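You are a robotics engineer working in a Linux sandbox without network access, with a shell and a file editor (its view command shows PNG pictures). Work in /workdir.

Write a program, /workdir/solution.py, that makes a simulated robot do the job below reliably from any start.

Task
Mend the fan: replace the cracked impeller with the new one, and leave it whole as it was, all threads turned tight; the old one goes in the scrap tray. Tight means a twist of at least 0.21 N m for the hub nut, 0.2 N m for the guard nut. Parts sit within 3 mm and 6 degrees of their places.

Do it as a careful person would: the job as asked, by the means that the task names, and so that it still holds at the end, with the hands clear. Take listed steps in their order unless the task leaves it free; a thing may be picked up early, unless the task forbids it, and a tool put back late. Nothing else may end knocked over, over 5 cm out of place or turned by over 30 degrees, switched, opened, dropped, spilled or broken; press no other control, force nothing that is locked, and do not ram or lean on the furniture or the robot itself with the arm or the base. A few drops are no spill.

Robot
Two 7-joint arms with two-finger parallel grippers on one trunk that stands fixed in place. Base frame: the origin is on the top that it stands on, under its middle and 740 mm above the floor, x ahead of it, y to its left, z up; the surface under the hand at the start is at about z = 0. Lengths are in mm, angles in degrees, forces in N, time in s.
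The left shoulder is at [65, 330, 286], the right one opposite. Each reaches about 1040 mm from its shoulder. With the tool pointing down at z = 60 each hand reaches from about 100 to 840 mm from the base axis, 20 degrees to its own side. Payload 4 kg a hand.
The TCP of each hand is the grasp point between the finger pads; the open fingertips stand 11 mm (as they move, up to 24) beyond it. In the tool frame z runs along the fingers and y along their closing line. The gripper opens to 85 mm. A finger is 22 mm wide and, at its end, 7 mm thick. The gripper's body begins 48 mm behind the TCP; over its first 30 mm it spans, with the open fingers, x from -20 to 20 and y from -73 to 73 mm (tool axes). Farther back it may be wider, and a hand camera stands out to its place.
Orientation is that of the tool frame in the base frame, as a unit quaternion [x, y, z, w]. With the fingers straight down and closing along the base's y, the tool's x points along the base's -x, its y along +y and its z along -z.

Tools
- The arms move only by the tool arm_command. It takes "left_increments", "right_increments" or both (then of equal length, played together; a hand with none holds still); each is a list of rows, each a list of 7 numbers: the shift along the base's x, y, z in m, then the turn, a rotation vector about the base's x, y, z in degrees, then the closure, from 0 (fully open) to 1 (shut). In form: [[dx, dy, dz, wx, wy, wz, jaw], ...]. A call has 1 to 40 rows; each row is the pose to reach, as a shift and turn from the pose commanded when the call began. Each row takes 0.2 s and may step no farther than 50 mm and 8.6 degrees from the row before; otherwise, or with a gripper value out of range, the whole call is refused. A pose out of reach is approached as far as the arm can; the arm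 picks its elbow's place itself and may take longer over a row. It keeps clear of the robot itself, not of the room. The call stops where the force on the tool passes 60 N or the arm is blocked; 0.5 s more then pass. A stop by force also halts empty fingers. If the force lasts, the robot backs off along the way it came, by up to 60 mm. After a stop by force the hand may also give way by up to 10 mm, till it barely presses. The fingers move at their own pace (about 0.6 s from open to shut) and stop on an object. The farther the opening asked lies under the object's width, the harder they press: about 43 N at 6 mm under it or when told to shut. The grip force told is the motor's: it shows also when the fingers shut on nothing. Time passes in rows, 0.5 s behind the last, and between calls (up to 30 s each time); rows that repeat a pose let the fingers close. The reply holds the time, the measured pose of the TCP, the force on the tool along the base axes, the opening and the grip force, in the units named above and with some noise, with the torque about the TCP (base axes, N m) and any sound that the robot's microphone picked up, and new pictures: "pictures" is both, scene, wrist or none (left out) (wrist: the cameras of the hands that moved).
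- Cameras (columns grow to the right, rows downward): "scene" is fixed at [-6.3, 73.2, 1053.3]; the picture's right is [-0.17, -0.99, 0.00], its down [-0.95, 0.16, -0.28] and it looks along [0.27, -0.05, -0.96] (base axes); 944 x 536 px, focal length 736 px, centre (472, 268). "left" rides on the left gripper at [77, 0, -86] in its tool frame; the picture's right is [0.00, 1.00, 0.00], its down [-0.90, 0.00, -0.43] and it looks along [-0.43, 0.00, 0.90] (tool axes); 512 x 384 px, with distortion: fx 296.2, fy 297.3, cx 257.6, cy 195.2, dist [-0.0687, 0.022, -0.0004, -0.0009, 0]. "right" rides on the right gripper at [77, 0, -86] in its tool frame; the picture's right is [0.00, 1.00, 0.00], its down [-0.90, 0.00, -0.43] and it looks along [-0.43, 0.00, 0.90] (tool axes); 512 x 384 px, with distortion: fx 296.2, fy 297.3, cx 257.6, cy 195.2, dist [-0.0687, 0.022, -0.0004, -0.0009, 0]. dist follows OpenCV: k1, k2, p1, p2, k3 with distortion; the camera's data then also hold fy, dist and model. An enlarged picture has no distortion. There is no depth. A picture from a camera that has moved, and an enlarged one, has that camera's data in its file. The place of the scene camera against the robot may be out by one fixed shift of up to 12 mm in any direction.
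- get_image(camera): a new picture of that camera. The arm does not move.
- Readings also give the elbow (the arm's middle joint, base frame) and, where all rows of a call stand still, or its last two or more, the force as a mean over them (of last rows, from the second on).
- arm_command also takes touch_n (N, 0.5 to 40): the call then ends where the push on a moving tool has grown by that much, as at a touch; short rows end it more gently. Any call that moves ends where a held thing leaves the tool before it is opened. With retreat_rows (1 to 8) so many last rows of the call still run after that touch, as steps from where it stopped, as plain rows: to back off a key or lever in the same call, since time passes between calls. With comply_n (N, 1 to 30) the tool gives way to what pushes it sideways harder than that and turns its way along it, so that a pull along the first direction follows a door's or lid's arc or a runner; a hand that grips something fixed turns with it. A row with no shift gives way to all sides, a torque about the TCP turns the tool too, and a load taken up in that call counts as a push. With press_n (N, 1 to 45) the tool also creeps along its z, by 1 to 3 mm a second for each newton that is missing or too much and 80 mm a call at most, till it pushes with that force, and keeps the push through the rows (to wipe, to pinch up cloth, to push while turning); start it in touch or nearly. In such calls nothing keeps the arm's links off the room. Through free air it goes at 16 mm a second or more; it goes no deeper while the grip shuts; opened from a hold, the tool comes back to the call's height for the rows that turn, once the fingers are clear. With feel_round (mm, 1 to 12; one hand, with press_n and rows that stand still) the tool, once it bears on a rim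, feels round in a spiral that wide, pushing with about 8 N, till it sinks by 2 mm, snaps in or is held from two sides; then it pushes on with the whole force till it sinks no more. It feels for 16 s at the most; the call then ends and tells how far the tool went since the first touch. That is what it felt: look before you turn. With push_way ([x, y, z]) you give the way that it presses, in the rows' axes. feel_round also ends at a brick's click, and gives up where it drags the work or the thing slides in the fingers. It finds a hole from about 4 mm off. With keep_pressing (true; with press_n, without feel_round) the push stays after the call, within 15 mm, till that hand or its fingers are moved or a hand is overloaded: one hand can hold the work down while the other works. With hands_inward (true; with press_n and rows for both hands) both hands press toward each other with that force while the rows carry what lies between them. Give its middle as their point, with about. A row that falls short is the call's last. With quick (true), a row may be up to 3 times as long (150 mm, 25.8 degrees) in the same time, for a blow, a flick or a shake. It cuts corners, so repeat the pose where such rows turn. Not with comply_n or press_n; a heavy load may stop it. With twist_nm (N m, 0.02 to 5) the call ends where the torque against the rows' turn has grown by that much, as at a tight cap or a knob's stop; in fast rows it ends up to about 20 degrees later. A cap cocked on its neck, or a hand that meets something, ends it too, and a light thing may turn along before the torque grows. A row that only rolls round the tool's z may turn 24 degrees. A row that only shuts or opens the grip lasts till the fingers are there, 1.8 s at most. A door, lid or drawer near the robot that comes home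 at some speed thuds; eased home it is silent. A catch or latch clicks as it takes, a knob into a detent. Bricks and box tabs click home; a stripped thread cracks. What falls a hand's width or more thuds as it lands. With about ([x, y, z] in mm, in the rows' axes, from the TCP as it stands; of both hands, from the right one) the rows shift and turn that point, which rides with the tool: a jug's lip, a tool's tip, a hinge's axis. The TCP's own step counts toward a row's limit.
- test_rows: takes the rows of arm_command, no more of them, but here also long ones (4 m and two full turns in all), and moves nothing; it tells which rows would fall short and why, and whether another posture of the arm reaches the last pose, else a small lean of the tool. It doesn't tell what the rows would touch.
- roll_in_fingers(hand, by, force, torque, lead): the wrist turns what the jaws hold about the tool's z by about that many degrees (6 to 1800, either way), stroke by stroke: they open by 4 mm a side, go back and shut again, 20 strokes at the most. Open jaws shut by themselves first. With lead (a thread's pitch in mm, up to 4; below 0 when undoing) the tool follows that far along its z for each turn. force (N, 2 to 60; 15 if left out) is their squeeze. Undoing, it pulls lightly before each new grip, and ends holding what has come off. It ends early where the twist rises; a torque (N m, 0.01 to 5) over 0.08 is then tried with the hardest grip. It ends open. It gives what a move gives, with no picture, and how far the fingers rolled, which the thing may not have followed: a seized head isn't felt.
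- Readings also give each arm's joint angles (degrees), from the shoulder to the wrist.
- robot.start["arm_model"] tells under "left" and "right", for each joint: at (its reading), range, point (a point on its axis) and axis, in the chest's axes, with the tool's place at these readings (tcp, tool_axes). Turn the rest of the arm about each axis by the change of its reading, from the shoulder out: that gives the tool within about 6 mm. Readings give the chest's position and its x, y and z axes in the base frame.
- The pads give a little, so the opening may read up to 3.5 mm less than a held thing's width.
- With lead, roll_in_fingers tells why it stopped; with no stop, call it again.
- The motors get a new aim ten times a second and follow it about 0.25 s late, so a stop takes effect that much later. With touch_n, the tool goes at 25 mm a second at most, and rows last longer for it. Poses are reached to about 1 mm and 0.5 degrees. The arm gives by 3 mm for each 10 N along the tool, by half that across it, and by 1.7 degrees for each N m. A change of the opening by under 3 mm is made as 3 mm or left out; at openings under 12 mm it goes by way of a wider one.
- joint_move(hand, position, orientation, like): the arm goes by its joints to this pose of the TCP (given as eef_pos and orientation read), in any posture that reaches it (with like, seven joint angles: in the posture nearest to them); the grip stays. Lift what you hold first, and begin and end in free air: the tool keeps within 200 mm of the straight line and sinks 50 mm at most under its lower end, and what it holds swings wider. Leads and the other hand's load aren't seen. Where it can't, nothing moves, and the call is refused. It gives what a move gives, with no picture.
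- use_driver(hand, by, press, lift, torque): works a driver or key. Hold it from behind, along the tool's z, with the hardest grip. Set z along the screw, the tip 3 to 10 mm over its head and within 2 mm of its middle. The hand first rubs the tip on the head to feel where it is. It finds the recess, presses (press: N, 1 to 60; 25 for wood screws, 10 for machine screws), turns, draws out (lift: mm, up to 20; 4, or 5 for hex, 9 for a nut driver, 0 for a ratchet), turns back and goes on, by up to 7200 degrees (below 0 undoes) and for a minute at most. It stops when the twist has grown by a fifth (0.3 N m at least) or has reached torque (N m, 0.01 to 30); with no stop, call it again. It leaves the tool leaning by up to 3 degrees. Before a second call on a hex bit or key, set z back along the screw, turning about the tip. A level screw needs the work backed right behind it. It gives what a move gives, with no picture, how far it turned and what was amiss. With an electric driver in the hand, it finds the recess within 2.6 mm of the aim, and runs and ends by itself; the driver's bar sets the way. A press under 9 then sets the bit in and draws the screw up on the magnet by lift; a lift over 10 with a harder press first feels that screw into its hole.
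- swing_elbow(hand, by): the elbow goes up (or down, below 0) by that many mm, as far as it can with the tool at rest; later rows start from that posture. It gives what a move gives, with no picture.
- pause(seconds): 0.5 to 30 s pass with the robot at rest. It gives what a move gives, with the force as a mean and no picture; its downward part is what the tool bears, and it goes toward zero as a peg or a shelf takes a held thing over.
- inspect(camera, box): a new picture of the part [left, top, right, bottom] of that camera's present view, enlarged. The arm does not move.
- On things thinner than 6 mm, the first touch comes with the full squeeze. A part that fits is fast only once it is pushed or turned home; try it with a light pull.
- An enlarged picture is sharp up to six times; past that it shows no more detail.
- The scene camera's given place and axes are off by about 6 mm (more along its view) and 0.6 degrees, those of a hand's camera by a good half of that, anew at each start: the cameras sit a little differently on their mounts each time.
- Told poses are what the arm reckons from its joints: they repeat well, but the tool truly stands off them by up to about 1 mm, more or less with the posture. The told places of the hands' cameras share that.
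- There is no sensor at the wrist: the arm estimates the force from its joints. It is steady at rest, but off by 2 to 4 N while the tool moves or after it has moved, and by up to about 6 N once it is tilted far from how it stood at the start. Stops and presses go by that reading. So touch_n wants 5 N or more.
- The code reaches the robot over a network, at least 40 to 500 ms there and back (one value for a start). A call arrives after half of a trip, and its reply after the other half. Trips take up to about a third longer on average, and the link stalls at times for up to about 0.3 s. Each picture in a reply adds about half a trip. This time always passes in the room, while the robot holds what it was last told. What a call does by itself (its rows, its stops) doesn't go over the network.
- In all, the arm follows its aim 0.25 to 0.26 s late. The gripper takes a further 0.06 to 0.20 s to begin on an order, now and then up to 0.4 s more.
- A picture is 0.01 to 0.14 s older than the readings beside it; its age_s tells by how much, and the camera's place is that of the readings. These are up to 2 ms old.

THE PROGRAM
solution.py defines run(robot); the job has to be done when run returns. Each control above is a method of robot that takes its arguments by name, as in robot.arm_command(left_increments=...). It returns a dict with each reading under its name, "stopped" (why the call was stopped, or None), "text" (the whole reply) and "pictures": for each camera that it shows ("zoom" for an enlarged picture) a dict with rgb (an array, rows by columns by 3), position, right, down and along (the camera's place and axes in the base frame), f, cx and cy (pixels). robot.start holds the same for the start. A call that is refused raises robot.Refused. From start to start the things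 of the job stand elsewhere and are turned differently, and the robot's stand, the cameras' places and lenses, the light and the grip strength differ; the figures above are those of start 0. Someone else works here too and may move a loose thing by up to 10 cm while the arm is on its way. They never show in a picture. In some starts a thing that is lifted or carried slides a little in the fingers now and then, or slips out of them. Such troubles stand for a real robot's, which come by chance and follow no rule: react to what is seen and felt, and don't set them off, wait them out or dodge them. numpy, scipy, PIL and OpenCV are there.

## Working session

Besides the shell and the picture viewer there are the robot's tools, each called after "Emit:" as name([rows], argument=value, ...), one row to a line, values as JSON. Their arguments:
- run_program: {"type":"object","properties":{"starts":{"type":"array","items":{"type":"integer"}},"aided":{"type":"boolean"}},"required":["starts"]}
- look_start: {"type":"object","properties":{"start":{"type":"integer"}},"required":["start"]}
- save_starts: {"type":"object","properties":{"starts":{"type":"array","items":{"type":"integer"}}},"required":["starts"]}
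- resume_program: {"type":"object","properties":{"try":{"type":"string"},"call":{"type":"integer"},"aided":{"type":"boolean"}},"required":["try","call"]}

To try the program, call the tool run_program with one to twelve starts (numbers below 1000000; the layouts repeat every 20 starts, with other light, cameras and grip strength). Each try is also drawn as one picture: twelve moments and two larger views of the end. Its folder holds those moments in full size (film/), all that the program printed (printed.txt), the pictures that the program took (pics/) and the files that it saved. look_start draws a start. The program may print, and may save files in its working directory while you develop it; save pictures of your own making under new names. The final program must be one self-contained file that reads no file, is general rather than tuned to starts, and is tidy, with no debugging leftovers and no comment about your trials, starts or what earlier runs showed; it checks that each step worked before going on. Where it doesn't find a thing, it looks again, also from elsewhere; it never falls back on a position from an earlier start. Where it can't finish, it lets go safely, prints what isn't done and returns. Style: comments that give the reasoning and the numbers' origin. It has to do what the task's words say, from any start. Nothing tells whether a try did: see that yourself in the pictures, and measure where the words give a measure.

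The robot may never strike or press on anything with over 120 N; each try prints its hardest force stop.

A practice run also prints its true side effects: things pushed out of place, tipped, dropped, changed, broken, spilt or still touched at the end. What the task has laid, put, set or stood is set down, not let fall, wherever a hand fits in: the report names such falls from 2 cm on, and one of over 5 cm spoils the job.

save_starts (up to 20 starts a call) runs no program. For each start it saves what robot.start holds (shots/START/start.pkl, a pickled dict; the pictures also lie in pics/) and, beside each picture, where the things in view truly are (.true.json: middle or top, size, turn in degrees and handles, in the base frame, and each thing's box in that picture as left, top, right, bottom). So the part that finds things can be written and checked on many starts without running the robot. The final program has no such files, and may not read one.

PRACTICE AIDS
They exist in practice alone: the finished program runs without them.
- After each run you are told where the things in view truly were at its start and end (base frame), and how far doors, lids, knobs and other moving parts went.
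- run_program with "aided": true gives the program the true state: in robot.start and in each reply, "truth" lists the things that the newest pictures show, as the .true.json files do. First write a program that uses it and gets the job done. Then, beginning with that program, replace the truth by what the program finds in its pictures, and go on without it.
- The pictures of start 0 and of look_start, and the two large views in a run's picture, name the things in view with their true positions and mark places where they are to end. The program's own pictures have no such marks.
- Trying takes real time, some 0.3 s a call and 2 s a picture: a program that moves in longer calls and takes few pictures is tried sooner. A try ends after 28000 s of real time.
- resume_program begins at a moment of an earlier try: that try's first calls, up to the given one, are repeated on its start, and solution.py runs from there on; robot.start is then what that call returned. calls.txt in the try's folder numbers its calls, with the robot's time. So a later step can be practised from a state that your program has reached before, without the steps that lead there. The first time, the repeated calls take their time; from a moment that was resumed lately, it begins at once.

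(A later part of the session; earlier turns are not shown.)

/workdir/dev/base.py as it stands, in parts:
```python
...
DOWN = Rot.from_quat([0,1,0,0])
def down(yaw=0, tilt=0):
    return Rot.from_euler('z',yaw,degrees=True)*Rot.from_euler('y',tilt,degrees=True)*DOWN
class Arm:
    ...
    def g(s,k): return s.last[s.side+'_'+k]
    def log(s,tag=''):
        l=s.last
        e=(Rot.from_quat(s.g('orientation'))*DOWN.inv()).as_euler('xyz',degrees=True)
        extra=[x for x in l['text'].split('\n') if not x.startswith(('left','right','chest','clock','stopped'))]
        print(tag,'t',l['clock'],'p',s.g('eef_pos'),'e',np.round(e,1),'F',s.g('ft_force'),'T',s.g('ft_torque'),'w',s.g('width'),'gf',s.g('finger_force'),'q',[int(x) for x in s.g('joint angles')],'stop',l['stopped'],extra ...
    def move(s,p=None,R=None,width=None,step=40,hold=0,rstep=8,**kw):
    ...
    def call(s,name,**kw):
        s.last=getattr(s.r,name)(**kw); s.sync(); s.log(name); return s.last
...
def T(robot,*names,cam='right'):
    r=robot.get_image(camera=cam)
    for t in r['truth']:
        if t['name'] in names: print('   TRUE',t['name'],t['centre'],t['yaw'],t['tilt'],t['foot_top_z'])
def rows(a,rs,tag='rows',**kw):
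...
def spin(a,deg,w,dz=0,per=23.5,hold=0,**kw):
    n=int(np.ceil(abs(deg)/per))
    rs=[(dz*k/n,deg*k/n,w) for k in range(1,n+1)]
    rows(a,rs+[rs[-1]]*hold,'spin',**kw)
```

```bash
cd /workdir; tail -3 runs/004_start4/calls.txt
python3 - <<'EOF'
s=open('dev/base.py').read()
i=s.index("        print(tag,'t'"); j=s.index("\n",i)
s=s[:i]+"""        f=lambda v:' '.join(str(x) for x in v)
        print(f"{tag} t{l['clock']} p[{f(s.g('eef_pos'))}] e[{f(np.round(e,1))}] F[{f(l.get(s.side+'_mean force',s.g('ft_force')))}] Tz {s.g('ft_torque')[2]} w{s.g('width')} g{s.g('finger_force')} q[{f(int(x) for x in s.g('joint angles'))}]",(l['stopped'] or '')[:170],extra or '')"""+s[j:]
open('dev/base.py','w').write(s)
EOF
cat > dev/p4.py <<'EOF'
def run(robot):
    a=Arm(robot,'right'); a.jaw=1-18/85
    print(list(robot.start.keys()))
    spin(a,-80,18)
    a.call('swing_elbow',hand='right',by=300)
    spin(a,-50,18)
    spin(a,-50,18)
    spin(a,-50,18)
    a.move([325,-20,170],hold=2)
    robot.inspect(camera='right',box=[176,150,336,290])
    T(robot,'guard nut')
    a.move([325,-20,146],hold=2)
    a.move([325,-20,136],step=1,touch_n=6)
    T(robot,'guard nut')
    for i in range(16):
        spin(a,-180,18,hold=2,press_n=5,twist_nm=0.12)
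        st=a.last['stopped']
        if i<3: 
            T(robot,'guard nut')
            z=a.g('eef_pos')[2]
            rows(a,[(2.5,0,18)]*3,'pull')
            rows(a,[(-2.5,0,18)],'back')
        if st: break
        rows(a,[(0,0,36)],'open')
        spin(a,180,36)
        rows(a,[(0,0,18)],'grip')
    T(robot,'guard nut')
    rows(a,[(0,0,36)],'open')
    spin(a,100,36,hold=3)
    rows(a,[(0,0,0)]*3,'grip')
    for i in range(30):
        rows(a,[(0,-4,0)]*3,'tight')
    T(robot,'guard nut')
EOF
cat dev/base.py dev/p4.py > solution.py
```

```text
52 122.2 s get_image
53 124.3 s arm_command
54 124.5 s inspect
```

Emit:
resume_program(try="004_start4", call=53, aided=true)

```text
start 4: the program ran to its end; ended at 188 s after 50 calls; force stops 0; side effects: fan nut is still touched; picture: runs/005_start4/film.png
truly, at the start (base frame, mm): new impeller middle [194.0, -154.0, 14.0], turned -158.0 degrees; clamp collar middle [325.0, 80.0, 67.0], turned -90.0 degrees; fan guard middle [325.0, 80.0, 111.0], turned -90.0 degrees; hub nut middle [325.0, 80.0, 79.0], turned -90.0 degrees; guard nut middle [325.0, 180.0, 113.0], turned -90.0 degrees; guard nut middle [325.0, -20.0, 113.0], turned -90.0 degrees; cracked impeller middle [325.0, 78.0, 48.0], turned -90.0 degrees; fan scrap top [345.0, 325.0, 4.0], turned -98.0 degrees; freezer fan leaflet middle [590.0, -41.0, 133.0], turned -81.0 degrees; scrap tray middle [345.0, 325.0, 14.0], turned -98.0 degrees; round punch middle [414.0, 533.0, 21.0], turned -90.0 degrees; square punch middle [476.0, 533.0, 21.0], turned -90.0 degrees; round mould middle [330.0, 518.0, 10.0], turned -78.0 degrees; square punch middle [414.0, 595.0, 21.0], turned -90.0 degrees; round punch middle [476.0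, 595.0, 21.0], turned -90.0 degrees; square mould middle [250.0, 517.0, 10.0], turned -78.0 degrees
truly, at the end (base frame, mm): new impeller middle [194.0, -154.0, 14.0], turned -158.0 degrees; clamp collar middle [325.0, 80.0, 67.0], turned -90.0 degrees; fan guard middle [325.0, 80.0, 111.0], turned -90.0 degrees; hub nut middle [325.0, 80.0, 79.0], turned -90.0 degrees; guard nut middle [325.0, 180.0, 113.0], turned -90.0 degrees; guard nut middle [325.0, -20.0, 120.0], turned 146.0 degrees; cracked impeller middle [325.0, 78.0, 48.0], turned -90.0 degrees; fan scrap top [345.0, 325.0, 4.0], turned -98.0 degrees; freezer fan leaflet middle [590.0, -41.0, 133.0], turned -81.0 degrees; scrap tray middle [345.0, 325.0, 14.0], turned -98.0 degrees; round mould middle [330.0, 518.0, 10.0], turned -78.0 degrees; square mould middle [250.0, 517.0, 10.0], turned -78.0 degrees; round punch middle [414.0, 533.0, 21.0], turned -90.0 degrees; square punch middle [476.0, 533.0, 21.0], turned -90.0 degrees; square mould middle [330.0, 595.0, 10.0], turned -99.0 degrees; square punch middle [414.0, 595.0, 21.0], turned -90.0 degrees
0.4] e[-0.1 -0.1 -164.5] F[-0.82 -1.27 -0.1] Tz -0.01 w26.0 g43.0 q[49 25 0 108 0 46 -33]  
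tight t163.8 p[325.2 -19.7 140.4] e[-0.1 -0.1 -168.6] F[-0.39 -0.55 1.51] Tz -0.02 w26.0 g42.9 q[50 25 1 108 0 46 -37]  
tight t165.2 p[325.2 -19.7 140.4] e[-0.1 -0.1 -172.7] F[-0.05 -3.0 2.08] Tz 0.04 w26.0 g43.0 q[50 25 2 108 -1 46 -40]  
tight t166.5 p[325.2 -19.7 140.4] e[-0.1 -0.1 -176.4] F[0.18 -1.98 2.39] Tz 0.03 w26.0 g42.9 q[51 25 3 108 -2 46 -43]  
tight t167.8 p[325.2 -19.7 140.4] e[-0.1 -0.1 179.3] F[-0.99 -1.27 2.16] Tz 0.04 w26.0 g43.1 q[52 25 4 108 -2 46 -47]  
tight t169.2 p[325.2 -19.7 140.4] e[-0.1 -0.1 175.6] F[-0.98 -1.44 1.45] Tz -0.05 w26.0 g42.5 q[53 25 5 108 -3 46 -50]  
tight t170.5 p[325.2 -19.8 140.3] e[-0.1 -0.1 171.6] F[-1.77 -1.46 2.59] Tz 0.12 w26.0 g42.5 q[53 25 6 108 -3 46 -53]  
tight t171.9 p[325.2 -19.8 140.3] e[-0.1 -0.1 167.5] F[-0.84 -2.5 2.25] Tz 0.03 w26.0 g42.7 q[54 25 7 108 -4 46 -57]  
tight t173.2 p[325.2 -19.8 140.3] e[-0.1 -0.1 163.3] F[-1.54 -2.27 2.04] Tz 0.03 w26.0 g42.5 q[55 25 8 108 -5 46 -60]  
tight t174.6 p[325.2 -19.8 140.3] e[-0.1 -0.1 159.4] F[-0.23 -0.19 2.32] Tz 0.07 w26.0 g42.8 q[56 25 9 108 -5 46 -64]  
tight t175.9 p[325.2 -19.8 140.3] e[-0.1 -0.1 155.4] F[-0.67 0.06 2.13] Tz -0.04 w26.0 g42.7 q[56 25 10 108 -6 46 -67]  
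tight t177.2 p[325.2 -19.9 140.3] e[-0.1 -0.1 151.5] F[-0.02 -1.44 1.23] Tz 0.06 w26.0 g42.2 q[57 25 11 108 -6 46 -71]  
tight t178.6 p[325.2 -19.9 140.3] e[-0.1 -0.1 147.5] F[0.39 -1.71 1.28] Tz 0.03 w26.0 g43.1 q[58 25 12 108 -7 46 -74]  
tight t179.9 p[325.2 -19.9 140.3] e[-0.1 -0.1 143.3] F[0.49 -0.85 1.95] Tz 0.02 w26.0 g42.6 q[59 25 13 108 -8 46 -77]  
tight t181.3 p[325.2 -19.9 140.2] e[-0.1 -0.0 139.3] F[1.02 -0.99 1.9] Tz 0.04 w26.0 g43.1 q[59 25 14 108 -8 46 -81]  
tight t182.6 p[325.1 -19.9 140.2] e[0.0 -0.1 135.6] F[-0.08 -0.25 2.01] Tz 0.16 w26.0 g42.6 q[60 25 15 108 -9 47 -84]  
tight t183.9 p[325.1 -19.9 140.2] e[-0.1 -0.2 131.6] F[0.71 0.7 1.43] Tz 0.11 w26.0 g42.9 q[61 25 16 108 -9 47 -87]  
tight t185.3 p[325.1 -20.0 140.2] e[0.1 -0.1 127.5] F[1.21 -0.61 1.54] Tz -0.07 w26.0 g42.8 q[62 25 17 108 -10 47 -91]  
tight t186.6 p[325.1 -20.0 140.2] e[0.1 -0.1 123.3] F[1.62 -0.09 1.34] Tz 0.07 w26.0 g43.1 q[62 25 18 108 -11 47 -95]  
tight t188.0 p[325.1 -20.0 140.2] e[-0.0 -0.2 119.3] F[0.56 -0.29 1.51] Tz 0.08 w26.0 g42.7 q[63 25 19 108 -11 47 -98]  
   TRUE guard nut [325.0, 180.0, 113.0] -90.0 0 [105.0, 121.0]
   TRUE guard nut [325.0, -20.0, 120.0] 146.0 0 [112.0, 128.0]
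```

```bash
cd /workdir; grep -v "180.0, 113" runs/005*/printed.txt | cut -c1-330 
```

```text
['stopped', 'text', 'clock', 'left_eef_pos', 'left_orientation', 'left_ft_force', 'left_ft_torque', 'left_width', 'left_finger_force', 'left_joint angles', 'left_elbow', 'right_eef_pos', 'right_orientation', 'right_ft_force', 'right_ft_torque', 'right_width', 'right_finger_force', 'right_joint angles', 'right_elbow', "right join
spin t125.9 p[354.7 -19.6 164.5] e[0.0 0.0 -54.5] F[0.4 -0.2 -1.3] Tz 0.05 w25.6 g33.8 q[22 29 -34 101 20 55 59]  
swing_elbow t127.2 p[354.5 -20.3 163.1] e[-0.0 -0.2 -54.3] F[1.2 0.6 -1.5] Tz -0.1 w25.6 g33.7 q[26 28 -28 101 16 53 64]  
spin t128.7 p[354.5 -20.2 163.2] e[-0.1 -0.3 -104.1] F[-1.6 0.2 1.8] Tz 0.06 w25.6 g33.7 q[56 25 14 102 -7 52 37]  
spin t130.2 p[354.5 -19.9 163.7] e[-0.1 0.0 -154.1] F[-0.1 0.0 1.0] Tz 0.02 w25.6 g33.6 q[77 29 45 103 -25 56 4]  
spin t131.7 p[354.5 -20.0 162.8] e[0.0 0.0 156.0] F[0.0 -1.3 0.5] Tz 0.09 w25.6 g33.4 q[85 34 59 104 -34 61 -36]  
move t133.0 p[325.4 -20.0 169.5] e[0.0 -0.1 156.0] F[-0.27 -0.81 2.21] Tz -0.05 w25.6 g33.6 q[90 32 61 107 -33 60 -39]  
   TRUE guard nut [325.0, -20.0, 150.0] -78.0 2 [141.0, 159.0]
move t135.1 p[325.4 -20.5 146.1] e[-0.1 -0.1 156.0] F[-0.26 -0.45 -0.61] Tz 0.05 w25.6 g33.5 q[89 34 59 109 -35 57 -37]  
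move t137.8 p[325.6 -19.9 139.9] e[0.0 -0.1 156.0] F[1.0 -1.1 1.5] Tz 0.01 w25.6 g33.8 q[88 35 58 109 -36 56 -37] stopped in row 10 (right hand): the force on the tool changed by as much as was asked; the commanded pose now lies on the row's line, as far along as the tool got 
   TRUE guard nut [325.0, -20.0, 120.0] -77.0 0 [112.0, 128.0]
spin t139.6 p[325.5 -20.0 139.8] e[0.2 -0.2 139.4] F[0.4 -1.0 0.2] Tz 0.16 w25.6 g33.6 q[90 36 62 109 -38 58 -51] stopped in row 2 (right hand): the torque grew by the amount asked; the commanded pose is now the measured one 
   TRUE guard nut [325.0, -20.0, 120.0] -94.0 0 [112.0, 128.0]
pull t141.3 p[325.5 -20.0 139.8] e[0.2 -0.2 139.4] F[1.05 -0.57 -5.4] Tz 0.15 w25.6 g33.7 q[90 36 62 109 -38 58 -51]  
back t142.2 p[325.6 -20.0 139.8] e[0.2 -0.2 139.4] F[-0.3 -1.8 -0.5] Tz 0.16 w25.6 g33.6 q[90 36 62 109 -38 58 -51]  
   TRUE guard nut [325.0, -20.0, 120.0] -94.0 0 [112.0, 128.0]
open t143.7 p[325.6 -20.0 139.8] e[0.2 -0.2 139.4] F[-0.07 -1.58 0.18] Tz 0.13 w35.7 g0.1 q[90 36 62 109 -38 58 -51]  
spin t146.2 p[325.9 -19.7 139.5] e[0.0 0.0 -120.8] F[0.41 -1.2 0.94] Tz 0.06 w35.7 g0.1 q[41 26 -10 107 6 46 3]  
grip t147.8 p[325.1 -19.5 140.6] e[-0.1 0.1 -120.8] F[-1.01 -0.65 2.48] Tz 0.06 w26.0 g42.8 q[41 26 -10 107 6 46 3]  
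tight t149.1 p[325.1 -19.5 140.6] e[-0.2 -0.0 -124.7] F[-1.3 0.42 3.96] Tz -0.03 w26.0 g42.4 q[42 25 -9 107 5 46 0]  
tight t150.4 p[325.1 -19.5 140.6] e[-0.1 0.0 -128.6] F[-1.03 1.25 1.9] Tz -0.01 w26.0 g43.2 q[42 25 -8 107 5 46 -2]  
tight t151.8 p[325.1 -19.5 140.5] e[-0.2 -0.1 -132.5] F[-2.13 1.2 2.86] Tz 0.07 w26.0 g42.9 q[43 25 -7 107 4 46 -6]  
tight t153.1 p[325.2 -19.5 140.5] e[-0.1 0.0 -136.7] F[-2.61 1.05 3.1] Tz 0.02 w26.0 g42.8 q[44 25 -6 107 3 46 -9]  
tight t154.5 p[325.2 -19.6 140.5] e[-0.1 -0.1 -140.5] F[-2.85 0.52 2.24] Tz -0.06 w26.0 g43.1 q[45 25 -5 107 3 46 -13]  
tight t155.8 p[325.2 -19.6 140.5] e[-0.1 -0.1 -144.4] F[-2.06 1.15 1.69] Tz 0.05 w26.0 g43.3 q[45 25 -4 107 2 46 -16]  
tight t157.1 p[325.2 -19.6 140.5] e[-0.1 -0.1 -148.4] F[-0.66 1.08 0.84] Tz 0.12 w26.0 g42.8 q[46 25 -3 107 2 46 -19]  
tight t158.5 p[325.2 -19.6 140.5] e[-0.1 -0.1 -152.3] F[-1.14 0.47 0.26] Tz 0.01 w26.0 g43.0 q[47 25 -2 108 1 46 -23]  
tight t159.8 p[325.2 -19.6 140.5] e[-0.1 -0.1 -156.6] F[-1.23 0.13 -0.66] Tz -0.01 w26.0 g43.0 q[48 25 -1 108 0 46 -26]  
tight t161.2 p[325.2 -19.6 140.4] e[-0.1 -0.1 -160.5] F[-0.33 -0.98 0.24] Tz -0.04 w26.0 g42.7 q[48 25 0 108 0 46 -30]  
tight t162.5 p[325.2 -19.6 140.4] e[-0.1 -0.1 -164.5] F[-0.82 -1.27 -0.1] Tz -0.01 w26.0 g43.0 q[49 25 0 108 0 46 -33]  
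tight t163.8 p[325.2 -19.7 140.4] e[-0.1 -0.1 -168.6] F[-0.39 -0.55 1.51] Tz -0.02 w26.0 g42.9 q[50 25 1 108 0 46 -37]  
tight t165.2 p[325.2 -19.7 140.4] e[-0.1 -0.1 -172.7] F[-0.05 -3.0 2.08] Tz 0.04 w26.0 g43.0 q[50 25 2 108 -1 46 -40]  
tight t166.5 p[325.2 -19.7 140.4] e[-0.1 -0.1 -176.4] F[0.18 -1.98 2.39] Tz 0.03 w26.0 g42.9 q[51 25 3 108 -2 46 -43]  
tight t167.8 p[325.2 -19.7 140.4] e[-0.1 -0.1 179.3] F[-0.99 -1.27 2.16] Tz 0.04 w26.0 g43.1 q[52 25 4 108 -2 46 -47]  
tight t169.2 p[325.2 -19.7 140.4] e[-0.1 -0.1 175.6] F[-0.98 -1.44 1.45] Tz -0.05 w26.0 g42.5 q[53 25 5 108 -3 46 -50]  
tight t170.5 p[325.2 -19.8 140.3] e[-0.1 -0.1 171.6] F[-1.77 -1.46 2.59] Tz 0.12 w26.0 g42.5 q[53 25 6 108 -3 46 -53]  
tight t171.9 p[325.2 -19.8 140.3] e[-0.1 -0.1 167.5] F[-0.84 -2.5 2.25] Tz 0.03 w26.0 g42.7 q[54 25 7 108 -4 46 -57]  
tight t173.2 p[325.2 -19.8 140.3] e[-0.1 -0.1 163.3] F[-1.54 -2.27 2.04] Tz 0.03 w26.0 g42.5 q[55 25 8 108 -5 46 -60]  
tight t174.6 p[325.2 -19.8 140.3] e[-0.1 -0.1 159.4] F[-0.23 -0.19 2.32] Tz 0.07 w26.0 g42.8 q[56 25 9 108 -5 46 -64]  
tight t175.9 p[325.2 -19.8 140.3] e[-0.1 -0.1 155.4] F[-0.67 0.06 2.13] Tz -0.04 w26.0 g42.7 q[56 25 10 108 -6 46 -67]  
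tight t177.2 p[325.2 -19.9 140.3] e[-0.1 -0.1 151.5] F[-0.02 -1.44 1.23] Tz 0.06 w26.0 g42.2 q[57 25 11 108 -6 46 -71]  
tight t178.6 p[325.2 -19.9 140.3] e[-0.1 -0.1 147.5] F[0.39 -1.71 1.28] Tz 0.03 w26.0 g43.1 q[58 25 12 108 -7 46 -74]  
tight t179.9 p[325.2 -19.9 140.3] e[-0.1 -0.1 143.3] F[0.49 -0.85 1.95] Tz 0.02 w26.0 g42.6 q[59 25 13 108 -8 46 -77]  
tight t181.3 p[325.2 -19.9 140.2] e[-0.1 -0.0 139.3] F[1.02 -0.99 1.9] Tz 0.04 w26.0 g43.1 q[59 25 14 108 -8 46 -81]  
tight t182.6 p[325.1 -19.9 140.2] e[0.0 -0.1 135.6] F[-0.08 -0.25 2.01] Tz 0.16 w26.0 g42.6 q[60 25 15 108 -9 47 -84]  
tight t183.9 p[325.1 -19.9 140.2] e[-0.1 -0.2 131.6] F[0.71 0.7 1.43] Tz 0.11 w26.0 g42.9 q[61 25 16 108 -9 47 -87]  
tight t185.3 p[325.1 -20.0 140.2] e[0.1 -0.1 127.5] F[1.21 -0.61 1.54] Tz -0.07 w26.0 g42.8 q[62 25 17 108 -10 47 -91]  
tight t186.6 p[325.1 -20.0 140.2] e[0.1 -0.1 123.3] F[1.62 -0.09 1.34] Tz 0.07 w26.0 g43.1 q[62 25 18 108 -11 47 -95]  
tight t188.0 p[325.1 -20.0 140.2] e[-0.0 -0.2 119.3] F[0.56 -0.29 1.51] Tz 0.08 w26.0 g42.7 q[63 25 19 108 -11 47 -98]  
   TRUE guard nut [325.0, -20.0, 120.0] 146.0 0 [112.0, 128.0]
```

```bash
cd /workdir; tail -2 runs/005_start4/calls.txt
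cat >> dev/base.py <<'EOF'
import builtins
def print(*a):
    with open('log.txt','a') as f: builtins.print(*a,file=f)
EOF
cat > dev/p5.py <<'EOF'
def run(robot):
    a=Arm(robot,'right'); a.jaw=1
    for i in range(16):
        rows(a,[(0,0,36)],'open')
        spin(a,min(240,100-a.g('joint angles')[6]+30),36)
        rows(a,[(0,0,18)],'grip')
        spin(a,-240,18,dz=-1.25*240/360,twist_nm=0.25,per=23.5 if i<7 else 8)
        if a.last['stopped'] and a.p[2]<134: break
    T(robot,'guard nut')
    rows(a,[(0,0,36)],'open')
    spin(a,60-a.g('joint angles')[6],36,hold=3)
    rows(a,[(0,0,0)]*3,'grip')
    for i in range(12):
        rows(a,[(0,3,0)]*2,'loose')
    for i in range(50):
        rows(a,[(0,-3,0)]*2,'tight')
    for i in range(12):
        rows(a,[(0,3,0)]*2,'loose')
    T(robot,'guard nut')
EOF
cat dev/base.py dev/p5.py > solution.py
```

```text
102 188.0 s arm_command
103 188.2 s get_image
```

Emit:
resume_program(try="005_start4", call=102, aided=true)

```text
start 4: the program ran to its end; ended at 384 s after 115 calls; force stops 0; side effects: fan nut is still touched; picture: runs/006_start4/film.png
truly, at the start (base frame, mm): new impeller middle [194.0, -154.0, 14.0], turned -158.0 degrees; clamp collar middle [325.0, 80.0, 67.0], turned -90.0 degrees; fan guard middle [325.0, 80.0, 111.0], turned -90.0 degrees; hub nut middle [325.0, 80.0, 79.0], turned -90.0 degrees; guard nut middle [325.0, 180.0, 113.0], turned -90.0 degrees; guard nut middle [325.0, -20.0, 113.0], turned -90.0 degrees; cracked impeller middle [325.0, 78.0, 48.0], turned -90.0 degrees; fan scrap top [345.0, 325.0, 4.0], turned -98.0 degrees; freezer fan leaflet middle [590.0, -41.0, 133.0], turned -81.0 degrees; scrap tray middle [345.0, 325.0, 14.0], turned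 -98.0 degrees; round punch middle [414.0, 533.0, 21.0], turned -90.0 degrees; square punch middle [476.0, 533.0, 21.0], turned -90.0 degrees; round mould middle [330.0, 518.0, 10.0], turned -78.0 degrees; square punch middle [414.0, 595.0, 21.0], turned -90.0 degrees; round punch middle [476.0, 595.0, 21.0], turned -90.0 degrees; square mould middle [250.0, 517.0, 10.0], turned -78.0 degrees
truly, at the end (base frame, mm): new impeller middle [194.0, -154.0, 14.0], turned -158.0 degrees; clamp collar middle [325.0, 80.0, 67.0], turned -90.0 degrees; fan guard middle [325.0, 80.0, 111.0], turned -90.0 degrees; hub nut middle [325.0, 80.0, 79.0], turned -90.0 degrees; guard nut middle [325.0, 180.0, 113.0], turned -90.0 degrees; guard nut middle [325.0, -20.0, 113.0], turned -87.0 degrees; cracked impeller middle [325.0, 78.0, 48.0], turned -90.0 degrees; fan scrap top [345.0, 325.0, 4.0], turned -98.0 degrees; freezer fan leaflet middle [590.0, -41.0, 133.0], turned -81.0 degrees; scrap tray middle [345.0, 325.0, 14.0], turned -98.0 degrees; round mould middle [330.0, 518.0, 10.0], turned -78.0 degrees; square mould middle [250.0, 517.0, 10.0], turned -78.0 degrees; round punch middle [414.0, 533.0, 21.0], turned -90.0 degrees; square punch middle [476.0, 533.0, 21.0], turned -90.0 degrees; square mould middle [330.0, 595.0, 10.0], turned -99.0 degrees; square punch middle [414.0, 595.0, 21.0], turned -90.0 degrees
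```

```bash
cd /workdir; ls runs/006*; grep -v -E "180.0, 113|^(open|grip|tight|loose)|w3[56]" runs/006*/log.txt | cut -c1-200;  grep -E "^(tight|loose)" runs/006*/log.txt | sed -E 's/^(.).* p\[\S+ \S+ (\S+)\] e\[\S+ \S+ (\S+)\].*Tz (\S+) .*q\[[^]]*\]/\1 \3 \4/' | tr '\n' '|'
```

```text
calls.txt
film
film.png
log.txt
pics
printed.txt
solution.py
spin t197.9 p[325.0 -19.4 139.1] e[0.2 -0.4 107.6] F[-2.6 -1.2 0.9] Tz 0.01 w25.6 g34.0 q[97 49 81 110 -52 71 -69]  
spin t208.8 p[325.4 -19.1 138.0] e[0.1 -0.5 66.5] F[0.1 -0.5 1.9] Tz 0.04 w25.6 g32.9 q[98 54 87 110 -57 76 -106]  
spin t220.0 p[324.8 -20.0 137.2] e[0.2 -0.3 62.7] F[1.4 -5.4 0.0] Tz 0.16 w25.6 g33.4 q[98 55 88 110 -57 77 -109]  
spin t229.9 p[325.2 -19.4 137.2] e[0.2 -0.4 61.6] F[-0.1 -2.9 1.3] Tz 0.08 w25.6 g33.6 q[98 55 88 110 -57 77 -110]  
spin t239.8 p[325.4 -19.4 136.0] e[0.3 -0.4 61.8] F[0.7 0.4 1.4] Tz 0.0 w25.6 g33.2 q[98 55 88 110 -58 77 -109]  
spin t250.8 p[325.2 -19.5 135.6] e[0.2 -0.4 61.3] F[-0.7 -3.1 0.7] Tz 0.06 w25.6 g33.5 q[98 55 88 110 -58 77 -110]  
spin t260.9 p[325.0 -19.7 134.8] e[0.1 -0.3 61.5] F[-0.1 -4.2 2.5] Tz -0.01 w25.2 g32.9 q[98 55 88 110 -58 77 -110]  
spin t278.2 p[325.1 -19.6 133.7] e[0.1 -0.2 61.8] F[-2.1 1.9 1.2] Tz 0.08 w25.2 g33.6 q[39 26 -13 108 8 45 -175]  
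spin t290.2 p[324.8 -19.7 133.2] e[0.0 -0.4 -154.5] F[-0.9 -0.6 -0.7] Tz -0.02 w25.2 g33.3 q[5 50 -74 106 53 67 -74] stopped in row 13 (right hand): the torque grew by the amount asked; the commanded 
   TRUE guard nut [325.0, -20.0, 113.0] -78.0 0 [105.0, 121.0]
   TRUE guard nut [325.0, -20.0, 113.0] -87.0 0 [105.0, 121.0]
l -17.1 -0.02  |l -14.2 0.09  |l -11.1 0.17  |l -8.3 0.02  |l -5.2 0.07  |l -2.4 -0.14  |l 0.7 -0.02  |l 3.7 -0.03  |l 6.5 -0.03  |l 9.8 0.12  |l 12.7 0.0  |l 16.0 -0.01  |t 12.9 0.06  |t 9.9 0.05  |t 7.0 0.04  |t 3.9 0.01  |t 0.7 0.03  |t -2.1 -0.01  |t -5.2 0.1  |t -8.3 0.08  |t -10.9 -0.05  |t -14.2 0.11  |t -17.1 0.17  |t -19.8 0.07  |t -23.0 0.21  |t -26.0 0.05  |t -28.7 0.28  |t -31.7 0.33  |t -34.8 0.12  |t -38.0 0.2  |t -40.9 0.13  |t -43.6 0.27  |t -46.7 0.48  |t -49.5 0.26  |t -52.2 0.38  |t -55.3 0.58  |t -58.4 0.42  |t -61.6 0.29  |t -64.4 0.5  |t -67.6 0.32  |t -70.6 0.09  |t -73.6 0.14  |t -76.8 0.01  |t -79.9 0.25  |t -82.6 0.34  |t -85.4 0.56  |t -88.3 0.46  |t -91.5 0.49  |t -94.6 0.25  |t -97.7 0.27  |t -100.6 0.15  |t -104.0 0.17  |t -107.2 -0.3  |t -109.8 0.23  |t -112.7 0.26  |t -115.5 0.49  |t -118.2 0.62  |t -121.2 0.37  |t -124.5 0.42  |t -127.5 0.47  |t -131.0 0.28  |t -133.7 0.09  |l -132.1 -0.26  |l -128.8 -0.45  |l -125.6 -0.29  |l -122.6 -0.24  |l -119.6 -0.13  |l -116.4 -0.22  |l -113.9 -0.33  |l -110.9 -0.06  |l -108.1 -0.53  |l -104.7 -0.3  |l -101.6 -0.44  |l -98.8 -0.06  |
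```

```bash
cd /workdir; grep -n get_image runs/006_start4/calls.txt | tail -2; grep -i -E "sound|crack|heard" runs/006*/log.txt | head -3
cat > dev/p6.py <<'EOF'
def st(robot,a,tag,y=-20):
    tz=[a.g('ft_torque')[2]]+[robot.pause(seconds=0.5)['right_ft_torque'][2] for _ in range(2)]
    r=robot.get_image(camera='right')
    t=[t for t in r['truth'] if t['name']=='guard nut' and abs(t['centre'][1]-y)<5][0]
    e=(Rot.from_quat(a.g('orientation'))*DOWN.inv()).as_euler('xyz',degrees=True)
    print('S',tag,round(e[2]),t['yaw'],tz,a.g('width'),a.g('ft_force'))
def run(robot):
    a=Arm(robot,'right'); a.jaw=1
    rows(a,[(0,0,36)],'open')
    spin(a,120,36,hold=3)
    st(robot,a,'free')
    rows(a,[(0,0,0)]*3,'grip')
    st(robot,a,'grip')
    for i in range(16):
        rows(a,[(0,-5,0)]*2,'tight'); st(robot,a,'t')
    for i in range(12):
        rows(a,[(0,5,0)]*2,'loose'); st(robot,a,'l')
    rows(a,[(0,0,36)],'open')
    a.call('roll_in_fingers',hand='right',by=180,force=40,lead=1.25,torque=0.3); st(robot,a,'roll')
    a.call('roll_in_fingers',hand='right',by=90,force=40,lead=1.25,torque=0.4); st(robot,a,'roll')
    a.call('roll_in_fingers',hand='right',by=90,force=60,lead=1.25,torque=0.8); st(robot,a,'roll')
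EOF
cat dev/base.py dev/p6.py > solution.py
```

```text
139:139 290.4 s get_image
217:217 383.7 s get_image
```

Emit:
resume_program(try="006_start4", call=138, aided=true)

```text
start 4: the program ran to its end; ended at 458 s after 134 calls; force stops 0; side effects: none; picture: runs/007_start4/film.png
truly, at the start (base frame, mm): new impeller middle [194.0, -154.0, 14.0], turned -158.0 degrees; clamp collar middle [325.0, 80.0, 67.0], turned -90.0 degrees; fan guard middle [325.0, 80.0, 111.0], turned -90.0 degrees; hub nut middle [325.0, 80.0, 79.0], turned -90.0 degrees; guard nut middle [325.0, 180.0, 113.0], turned -90.0 degrees; guard nut middle [325.0, -20.0, 113.0], turned -90.0 degrees; cracked impeller middle [325.0, 78.0, 48.0], turned -90.0 degrees; fan scrap top [345.0, 325.0, 4.0], turned -98.0 degrees; freezer fan leaflet middle [590.0, -41.0, 133.0], turned -81.0 degrees; scrap tray middle [345.0, 325.0, 14.0], turned -98.0 degrees; round punch middle [414.0, 533.0, 21.0], turned -90.0 degrees; square punch middle [476.0, 533.0, 21.0], turned -90.0 degrees; round mould middle [330.0, 518.0, 10.0], turned -78.0 degrees; square punch middle [414.0, 595.0, 21.0], turned -90.0 degrees; round punch middle [476.0, 595.0, 21.0], turned -90.0 degrees; square mould middle [250.0, 517.0, 10.0], turned -78.0 degrees
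truly, at the end (base frame, mm): new impeller middle [194.0, -154.0, 14.0], turned -158.0 degrees; clamp collar middle [325.0, 80.0, 67.0], turned -90.0 degrees; fan guard middle [325.0, 80.0, 111.0], turned -90.0 degrees; hub nut middle [325.0, 80.0, 79.0], turned -90.0 degrees; guard nut middle [325.0, 180.0, 113.0], turned -90.0 degrees; guard nut middle [325.0, -20.0, 113.0], turned -98.0 degrees; cracked impeller middle [325.0, 78.0, 48.0], turned -90.0 degrees; fan scrap top [345.0, 325.0, 4.0], turned -98.0 degrees; freezer fan leaflet middle [590.0, -41.0, 133.0], turned -81.0 degrees; scrap tray middle [345.0, 325.0, 14.0], turned -98.0 degrees; round mould middle [330.0, 518.0, 10.0], turned -78.0 degrees; square mould middle [250.0, 517.0, 10.0], turned -78.0 degrees; round punch middle [414.0, 533.0, 21.0], turned -90.0 degrees; square punch middle [476.0, 533.0, 21.0], turned -90.0 degrees; square mould middle [330.0, 595.0, 10.0], turned -99.0 degrees; square punch middle [414.0, 595.0, 21.0], turned -90.0 degrees
```

```bash
cd /workdir; grep -E "^(S|roll)" runs/007*/log.txt | cut -c1-400;  grep -i -E "sound|crack|heard" runs/007*/log.txt | head -3
```

```text
S free -35 -78.0 [-0.05, -0.05, -0.05] 36.3 [0.8, 0.8, -0.2]
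S grip -35 -78.0 [-0.1, -0.23, -0.09] 25.2 [-0.4, -0.6, -0.3]
S t -39 -83.0 [0.17, 0.05, 0.04] 25.2 [0.1, -0.5, 0.3]
S t -44 -88.0 [0.41, 0.04, -0.09] 25.2 [-0.1, 0.8, -0.7]
S t -49 -92.0 [0.49, -0.01, 0.36] 25.2 [0.4, -1.7, 0.1]
S t -53 -95.0 [0.25, 0.23, -0.15] 25.2 [1.8, 0.2, 0.5]
S t -58 -98.0 [0.52, -0.05, -0.17] 25.6 [1.1, 0.0, 0.7]
S t -64 -98.0 [0.46, 0.12, 0.19] 26.0 [1.5, 1.1, 0.8]
S t -69 -98.0 [0.36, 0.31, -0.31] 26.0 [0.1, 0.8, 1.0]
S t -74 -98.0 [0.19, 0.18, 0.04] 25.6 [-1.3, 0.0, 0.5]
S t -79 -98.0 [0.1, -0.12, -0.5] 25.6 [-0.5, -0.5, 0.5]
S t -84 -98.0 [0.41, 0.38, 0.14] 25.2 [1.0, 0.8, 0.5]
S t -89 -98.0 [0.37, 0.37, 0.1] 25.6 [0.3, 1.6, 0.9]
S t -93 -98.0 [0.32, 0.14, 0.45] 26.0 [2.1, 0.2, 0.1]
S t -99 -98.0 [0.34, 0.08, 0.3] 26.0 [2.3, 0.5, 0.8]
S t -104 -98.0 [0.26, -0.02, -0.42] 25.6 [1.2, -0.5, 1.7]
S t -109 -98.0 [0.2, -0.33, -0.45] 25.6 [-0.5, -0.1, 0.2]
S t -114 -98.0 [0.34, 0.25, 0.25] 25.2 [-0.1, -0.4, 1.1]
S l -110 -98.0 [-0.32, -0.44, -0.49] 25.2 [-1.3, 0.4, 0.6]
S l -105 -93.0 [-0.07, -0.05, 0.0] 25.2 [-1.0, 0.5, -0.5]
S l -100 -88.0 [-0.26, -0.22, -0.24] 25.2 [-1.4, 0.6, -0.4]
S l -95 -82.0 [-0.23, 0.14, -0.06] 25.2 [-0.3, 1.2, 0.4]
S l -89 -76.0 [-0.19, -0.12, -0.19] 25.2 [-0.8, -1.0, 0.0]
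S l -84 -71.0 [0.02, -0.03, 0.05] 25.2 [-0.9, -0.8, -0.1]
S l -79 -66.0 [0.01, 0.01, -0.01] 25.2 [-1.1, -0.4, -0.6]
S l -74 -61.0 [0.1, 0.11, 0.09] 25.2 [-1.4, -1.2, -0.3]
S l -69 -56.0 [-0.01, 0.01, 0.01] 25.2 [0.7, 0.4, 1.0]
S l -65 -51.0 [0.04, 0.05, 0.04] 25.2 [0.8, -0.7, 1.0]
S l -59 -46.0 [0.02, 0.04, 0.03] 25.2 [1.2, -0.5, -0.2]
S l -54 -41.0 [-0.04, -0.03, -0.03] 25.2 [0.9, -1.0, -0.7]
roll_in_fingers t431.4 p[324.4 -19.3 133.4] e[0.0 -0.4 -71.0] F[-1.19 -0.21 2.67] Tz -0.05 w38.0 g0.1 q[4 60 -86 106 62 79 1] the twist at the wrist rose to the torque asked for ['fingers rolled: 41.0', 'strokes: 2']
S roll -71 -87.0 [-0.05, -0.05, -0.05] 38.0 [-1.2, -0.4, 2.6]
roll_in_fingers t442.4 p[326.0 -19.8 133.3] e[0.4 0.1 -161.2] F[0.33 -1.85 0.21] Tz -0.01 w37.6 g0.1 q[21 32 -40 107 27 50 -56]  ['fingers rolled: 90.0', 'strokes: 2']
S roll -161 -98.0 [-0.01, -0.01, -0.01] 37.6 [0.5, -2.0, 1.6]
roll_in_fingers t454.8 p[324.9 -20.1 133.0] e[0.1 0.3 108.8] F[0.56 -3.35 0.1] Tz -0.07 w38.9 g0.1 q[51 26 3 108 -1 45 -119]  ['fingers rolled: 90.0', 'strokes: 2']
S roll 109 -98.0 [-0.07, -0.07, -0.07] 38.9 [0.5, -3.5, 0.1]
```

```bash
cd /workdir; 
cat >> dev/base.py <<'EOF'
def zoom(robot,a,P,half=30):
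    R=Rot.from_quat(a.g('orientation')); q=R.inv().apply(np.array(P,float)-a.g('eef_pos'))-[77,0,-86]
    c=np.array([[0,1,0],[-.903,0,-.43],[-.43,0,.903]])@q
    u=257.6+296*c[0]/c[2]; v=195+297*c[1]/c[2]; h=half*296/c[2]
    robot.inspect(camera=a.side,box=[int(max(0,u-h*4/3)),int(max(0,v-h)),int(min(511,u+h*4/3)),int(min(383,v+h))])
def yaw7(a,xy,q7):
    return np.degrees(np.arctan2(xy[1]+330,xy[0]-60))-180+q7
def go(a,p,q7=None,tilt=0,**kw):
    if q7 is not None:
        while abs(q7-a.g('joint angles')[6])>120: spin(a,np.sign(q7-a.g('joint angles')[6])*100,(1-a.jaw)*85,per=14)
    a.move(p,None if q7 is None else down(yaw7(a,p,q7),tilt),**kw)
def undo(robot,a,name,w,sign=1):
    for i in range(14):
        rows(a,[(0,0,0)],'grip')
        spin(a,sign*300,0,dz=1.25*300/360,per=14,twist_nm=1.0)
        z=a.g('eef_pos')[2]
        rows(a,[(2.5,0,0)]*2,'pull')
        if i in (0,1): T(robot,name,'cracked impeller')
        if a.g('eef_pos')[2]-z>1.3: break
        rows(a,[(-2.5,0,0),(-2.5,0,w+10)],'open')
        spin(a,-sign*300,w+10,per=14)
    print('strokes',i+1); T(robot,name)
def put(robot,a,xy,z,top,w,name,hi=200):
    a.move([*a.p[:2],a.p[2]+30],step=4,touch_n=15)
    a.move([*a.p[:2],hi])
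    go(a,[*xy,hi],60)
    a.move([*xy,z+25],hold=1)
    T(robot,name); zoom(robot,a,[*xy,top+25])
    a.move([*xy,z-4],step=3,touch_n=6)
    a.move(width=w+15,hold=1)
    a.move([*xy,z+50],hold=1)
    T(robot,name); zoom(robot,a,[*xy,top])
    a.move([*xy,hi])
EOF
cat > dev/p7.py <<'EOF'
def run(robot):
    a=Arm(robot,'right'); b=Arm(robot,'left')
    b.move([300,620,420])
    X,Y=325,-20
    for xy in [(X+30,Y+180),(X+30,Y),(X+80,Y-300)]:
        go(a,[*xy,400],60,25,hold=2); robot.get_image(camera='right')
    robot.get_image(camera='scene')
    go(a,[X,Y-100,250],0,width=50)
    for y,spot in ((Y-100,(150,-50)),(Y+100,(150,50))):
        for q in (120,0,-150):
            go(a,[X,y,180],q,hold=2); robot.get_image(camera='right'); zoom(robot,a,[X,y,121])
        a.move([X,y,132],width=38,hold=1)
        undo(robot,a,'guard nut',26)
        put(robot,a,spot,27,16,26,'guard nut')
    a.move([X,Y,200],down(),width=55,hold=1); robot.get_image(camera='right'); zoom(robot,a,[X,Y-100,110]);zoom(robot,a,[X,Y,115])
    a.move([X,Y,131],step=5,touch_n=8)
    a.move(width=0,hold=2); T(robot,'fan guard')
    put(robot,a,(490,-410),31,22,40,'fan guard')
    go(a,[X,Y,170],0,width=42,hold=1); robot.get_image(camera='right'); zoom(robot,a,[X,Y,75],40); zoom(robot,a,[X,Y-100,105],20)
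    go(a,[X,Y,170],-150)
    a.move([X,Y,99],step=5,touch_n=8)
    rows(a,[(0,0,0)],'grip')
    spin(a,60,0,per=10);T(robot,'hub nut','cracked impeller','clamp collar')
EOF
cat dev/base.py dev/p7.py > solution.py
```

```text
(no output)
```

Emit:
run_program(starts=[2], aided=true)

```text
start 2: the program ran to its end; ended at 336 s after 168 calls; force stops 0; side effects: fan hub nut is still touched; picture: runs/008_start2/film.png
truly, at the start (base frame, mm): new impeller middle [301.0, -285.0, 14.0], turned -35.0 degrees; clamp collar middle [325.0, -20.0, 67.0], turned -90.0 degrees; fan guard middle [325.0, -20.0, 111.0], turned -90.0 degrees; hub nut middle [325.0, -20.0, 79.0], turned -90.0 degrees; guard nut middle [325.0, 80.0, 113.0], turned -90.0 degrees; guard nut middle [325.0, -120.0, 113.0], turned -90.0 degrees; cracked impeller middle [325.0, -22.0, 48.0], turned -90.0 degrees; freezer fan leaflet middle [614.0, -32.0, 133.0], turned -86.0 degrees; scrap tray middle [272.0, 234.0, 14.0], turned -65.0 degrees; round punch middle [414.0, 433.0, 21.0], turned -90.0 degrees; square punch middle [476.0, 433.0, 21.0], turned -90.0 degrees; round mould middle [330.0, 418.0, 10.0], turned -78.0 degrees
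truly, at the end (base frame, mm): new impeller middle [301.0, -285.0, 14.0], turned -35.0 degrees; clamp collar middle [325.0, -20.0, 67.0], turned -90.0 degrees; fan guard middle [492.0, -409.0, 11.0], turned 139.0 degrees; hub nut middle [325.0, -20.0, 80.0], turned -30.0 degrees; guard nut middle [150.0, 51.0, 8.0], turned 88.0 degrees; guard nut middle [150.0, -50.0, 8.0], turned 87.0 degrees; cracked impeller middle [325.0, -22.0, 48.0], turned -90.0 degrees; fan scrap top [272.0, 234.0, 4.0], turned -65.0 degrees; scrap tray middle [272.0, 234.0, 14.0], turned -65.0 degrees; freezer fan leaflet middle [614.0, -32.0, 133.0], turned -86.0 degrees; round punch middle [414.0, 557.0, 21.0], turned -90.0 degrees; square punch middle [414.0, 495.0, 21.0], turned -90.0 degrees; square mould middle [330.0, 495.0, 10.0], turned -99.0 degrees; square punch middle [476.0, 557.0, 21.0], turned -90.0 degrees; round punch middle [476.0, 495.0, 21.0], turned -90.0 degrees; round punch middle [414.0, 433.0, 21.0], turned -90.0 degrees
```

```bash
cd /workdir; grep -v -E "^(open|grip|pull)" runs/008*/log.txt | grep -v -E "^spin.* w3[56]" | grep -E "TRUE|stop|strokes|^spin.* g[3-6]" | awk '!s[$0]++' | cut -c1-150; ls runs/008*/pics/*.png | xargs -n1 basename | tr '\n' ' '
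```

```text
spin t38.5 p[324.5 -119.9 132.4] e[-0.2 -0.1 8.6] F[1.7 0.1 0.2] Tz -0.03 w25.1 g39.4 q[-124 -20 -153 120 -13 41 168]  
   TRUE guard nut [325.0, 80.0, 113.0] -90.0 0 [105.0, 121.0]
   TRUE guard nut [325.0, -120.0, 114.0] -153.0 0 [106.0, 122.0]
   TRUE cracked impeller [325.0, -22.0, 48.0] -90.0 0 [34.0, 62.0]
spin t52.7 p[324.7 -119.9 133.8] e[-0.2 0.0 8.7] F[1.2 1.3 -0.4] Tz -0.03 w25.1 g39.8 q[-124 -20 -152 120 -13 41 169]  
   TRUE guard nut [325.0, -120.0, 115.0] 146.0 0 [107.0, 123.0]
spin t66.7 p[324.2 -120.1 134.7] e[-0.3 0.1 8.6] F[-0.7 -1.2 2.8] Tz -0.09 w25.1 g40.2 q[-123 -20 -151 120 -14 42 169]  
spin t80.7 p[324.7 -120.0 135.5] e[0.0 0.0 8.4] F[0.7 2.0 -0.6] Tz -0.04 w25.1 g39.4 q[-122 -20 -150 120 -15 42 170]  
spin t94.5 p[324.6 -120.0 136.8] e[-0.1 -0.1 8.6] F[4.5 0.6 1.1] Tz -0.13 w25.1 g39.6 q[-122 -20 -151 120 -14 42 169]  
spin t108.6 p[324.9 -119.9 138.3] e[-0.2 0.0 8.4] F[2.5 0.5 1.2] Tz 0.02 w25.1 g39.4 q[-121 -20 -149 120 -14 43 169]  
spin t122.4 p[324.5 -119.9 139.0] e[-0.2 0.0 8.3] F[1.6 0.8 0.1] Tz 0.02 w25.1 g39.5 q[-122 -20 -150 120 -14 43 169]  
spin t136.2 p[325.0 -119.7 139.8] e[0.2 -0.1 8.3] F[2.2 0.7 2.5] Tz -0.17 w25.1 g39.8 q[-122 -20 -150 120 -14 43 169]  
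strokes 8
   TRUE guard nut [325.0, -120.0, 124.0] 143.0 0 [116.0, 132.0]
   TRUE guard nut [150.0, -49.0, 33.0] 87.0 0 [25.0, 41.0]
move t148.0 p[150.0 -50.8 26.7] e[0.0 0.0 -47.9] F[3.2 1.2 2.2] Tz 0.03 w25.1 g39.9 q[-89 -35 -148 134 -51 22 116] stopped in row 10 (right hand): the
   TRUE guard nut [150.0, -50.0, 8.0] 87.0 0 [0.0, 16.0]
spin t173.2 p[324.9 80.1 132.8] e[-0.0 -0.1 26.9] F[0.8 -1.1 0.9] Tz -0.1 w26.1 g39.4 q[-108 -36 -152 92 -19 55 169]  
   TRUE guard nut [325.0, 80.0, 114.0] -150.0 0 [106.0, 122.0]
spin t188.2 p[324.6 80.3 133.8] e[-0.1 0.0 27.1] F[0.0 -1.7 1.6] Tz -0.02 w26.1 g39.4 q[-108 -36 -152 92 -19 56 169]  
   TRUE guard nut [325.0, 80.0, 115.0] 150.0 0 [107.0, 123.0]
spin t203.6 p[324.8 80.3 134.4] e[-0.3 0.1 27.1] F[3.2 2.5 -1.8] Tz -0.06 w26.1 g40.3 q[-108 -36 -153 91 -18 56 168]  
spin t219.0 p[325.1 80.6 135.9] e[-0.2 -0.1 27.3] F[0.4 0.2 -0.1] Tz 0.05 w26.1 g40.0 q[-109 -36 -154 91 -17 55 167]  
spin t233.3 p[324.9 80.2 137.0] e[-0.2 0.1 27.3] F[1.8 3.9 -0.3] Tz 0.1 w26.1 g40.2 q[-108 -36 -152 91 -19 56 169]  
spin t247.7 p[325.1 80.5 138.0] e[-0.2 0.1 27.4] F[0.9 1.7 -1.1] Tz 0.03 w26.1 g39.6 q[-108 -36 -152 91 -19 56 169]  
spin t262.3 p[324.6 80.2 138.5] e[-0.3 0.2 26.9] F[-0.8 -0.9 0.2] Tz -0.02 w26.1 g39.6 q[-109 -36 -154 91 -17 56 167]  
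spin t276.9 p[325.0 80.6 140.4] e[-0.0 -0.1 27.2] F[2.3 1.3 2.1] Tz 0.03 w26.1 g40.1 q[-108 -36 -153 91 -18 56 168]  
   TRUE guard nut [325.0, 81.0, 124.0] 150.0 0 [116.0, 132.0]
   TRUE guard nut [150.0, 52.0, 33.0] 88.0 0 [25.0, 41.0]
move t289.0 p[149.7 50.2 26.9] e[-0.2 0.2 -43.2] F[1.7 1.2 1.4] Tz 0.11 w25.7 g39.8 q[-85 -40 -148 116 -38 33 100] stopped in row 10 (right hand): the
   TRUE guard nut [150.0, 51.0, 8.0] 88.0 0 [0.0, 16.0]
   TRUE fan guard [325.0, -19.0, 111.0] -90.0 0 [100.0, 122.0]
   TRUE fan guard [492.0, -409.0, 36.0] 139.0 0 [25.0, 47.0]
move t314.9 p[490.5 -409.0 30.8] e[0.1 -0.3 -130.8] F[3.2 0.2 1.6] Tz 0.01 w39.9 g40.1 q[-158 -52 -124 106 -55 52 110] stopped in row 10 (right hand):
   TRUE fan guard [492.0, -409.0, 11.0] 139.0 0 [0.0, 22.0]
spin t335.3 p[324.2 -20.2 99.3] e[0.4 -0.1 139.5] F[1.3 3.2 4.3] Tz 0.04 w27.7 g40.0 q[-86 -65 -89 109 -66 82 -26]  
   TRUE clamp collar [325.0, -20.0, 67.0] -90.0 0 [62.0, 72.0]
   TRUE hub nut [325.0, -20.0, 80.0] -30.0 0 [72.0, 87.0]
000_left.png 000_right.png 000_scene.png 004_right.png 006_right.png 009_right.png 010_scene.png 014_right.png 015_zoom.png 018_right.png 019_zoom.png 023_right.png 024_zoom.png 031_right.png 039_right.png 082_right.png 088_right.png 089_zoom.png 093_right.png 094_zoom.png 098_right.png 099_zoom.png 102_right.png 103_zoom.png 107_right.png 108_zoom.png 114_right.png 121_right.png 159_right.png 164_right.png 165_zoom.png 170_right.png 171_zoom.png 174_right.png 175_zoom.png 176_zoom.png 179_right.png 185_right.png 186_zoom.png 190_right.png 191_zoom.png 194_right.png 195_zoom.png 196_zoom.png 203_right.png 
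```

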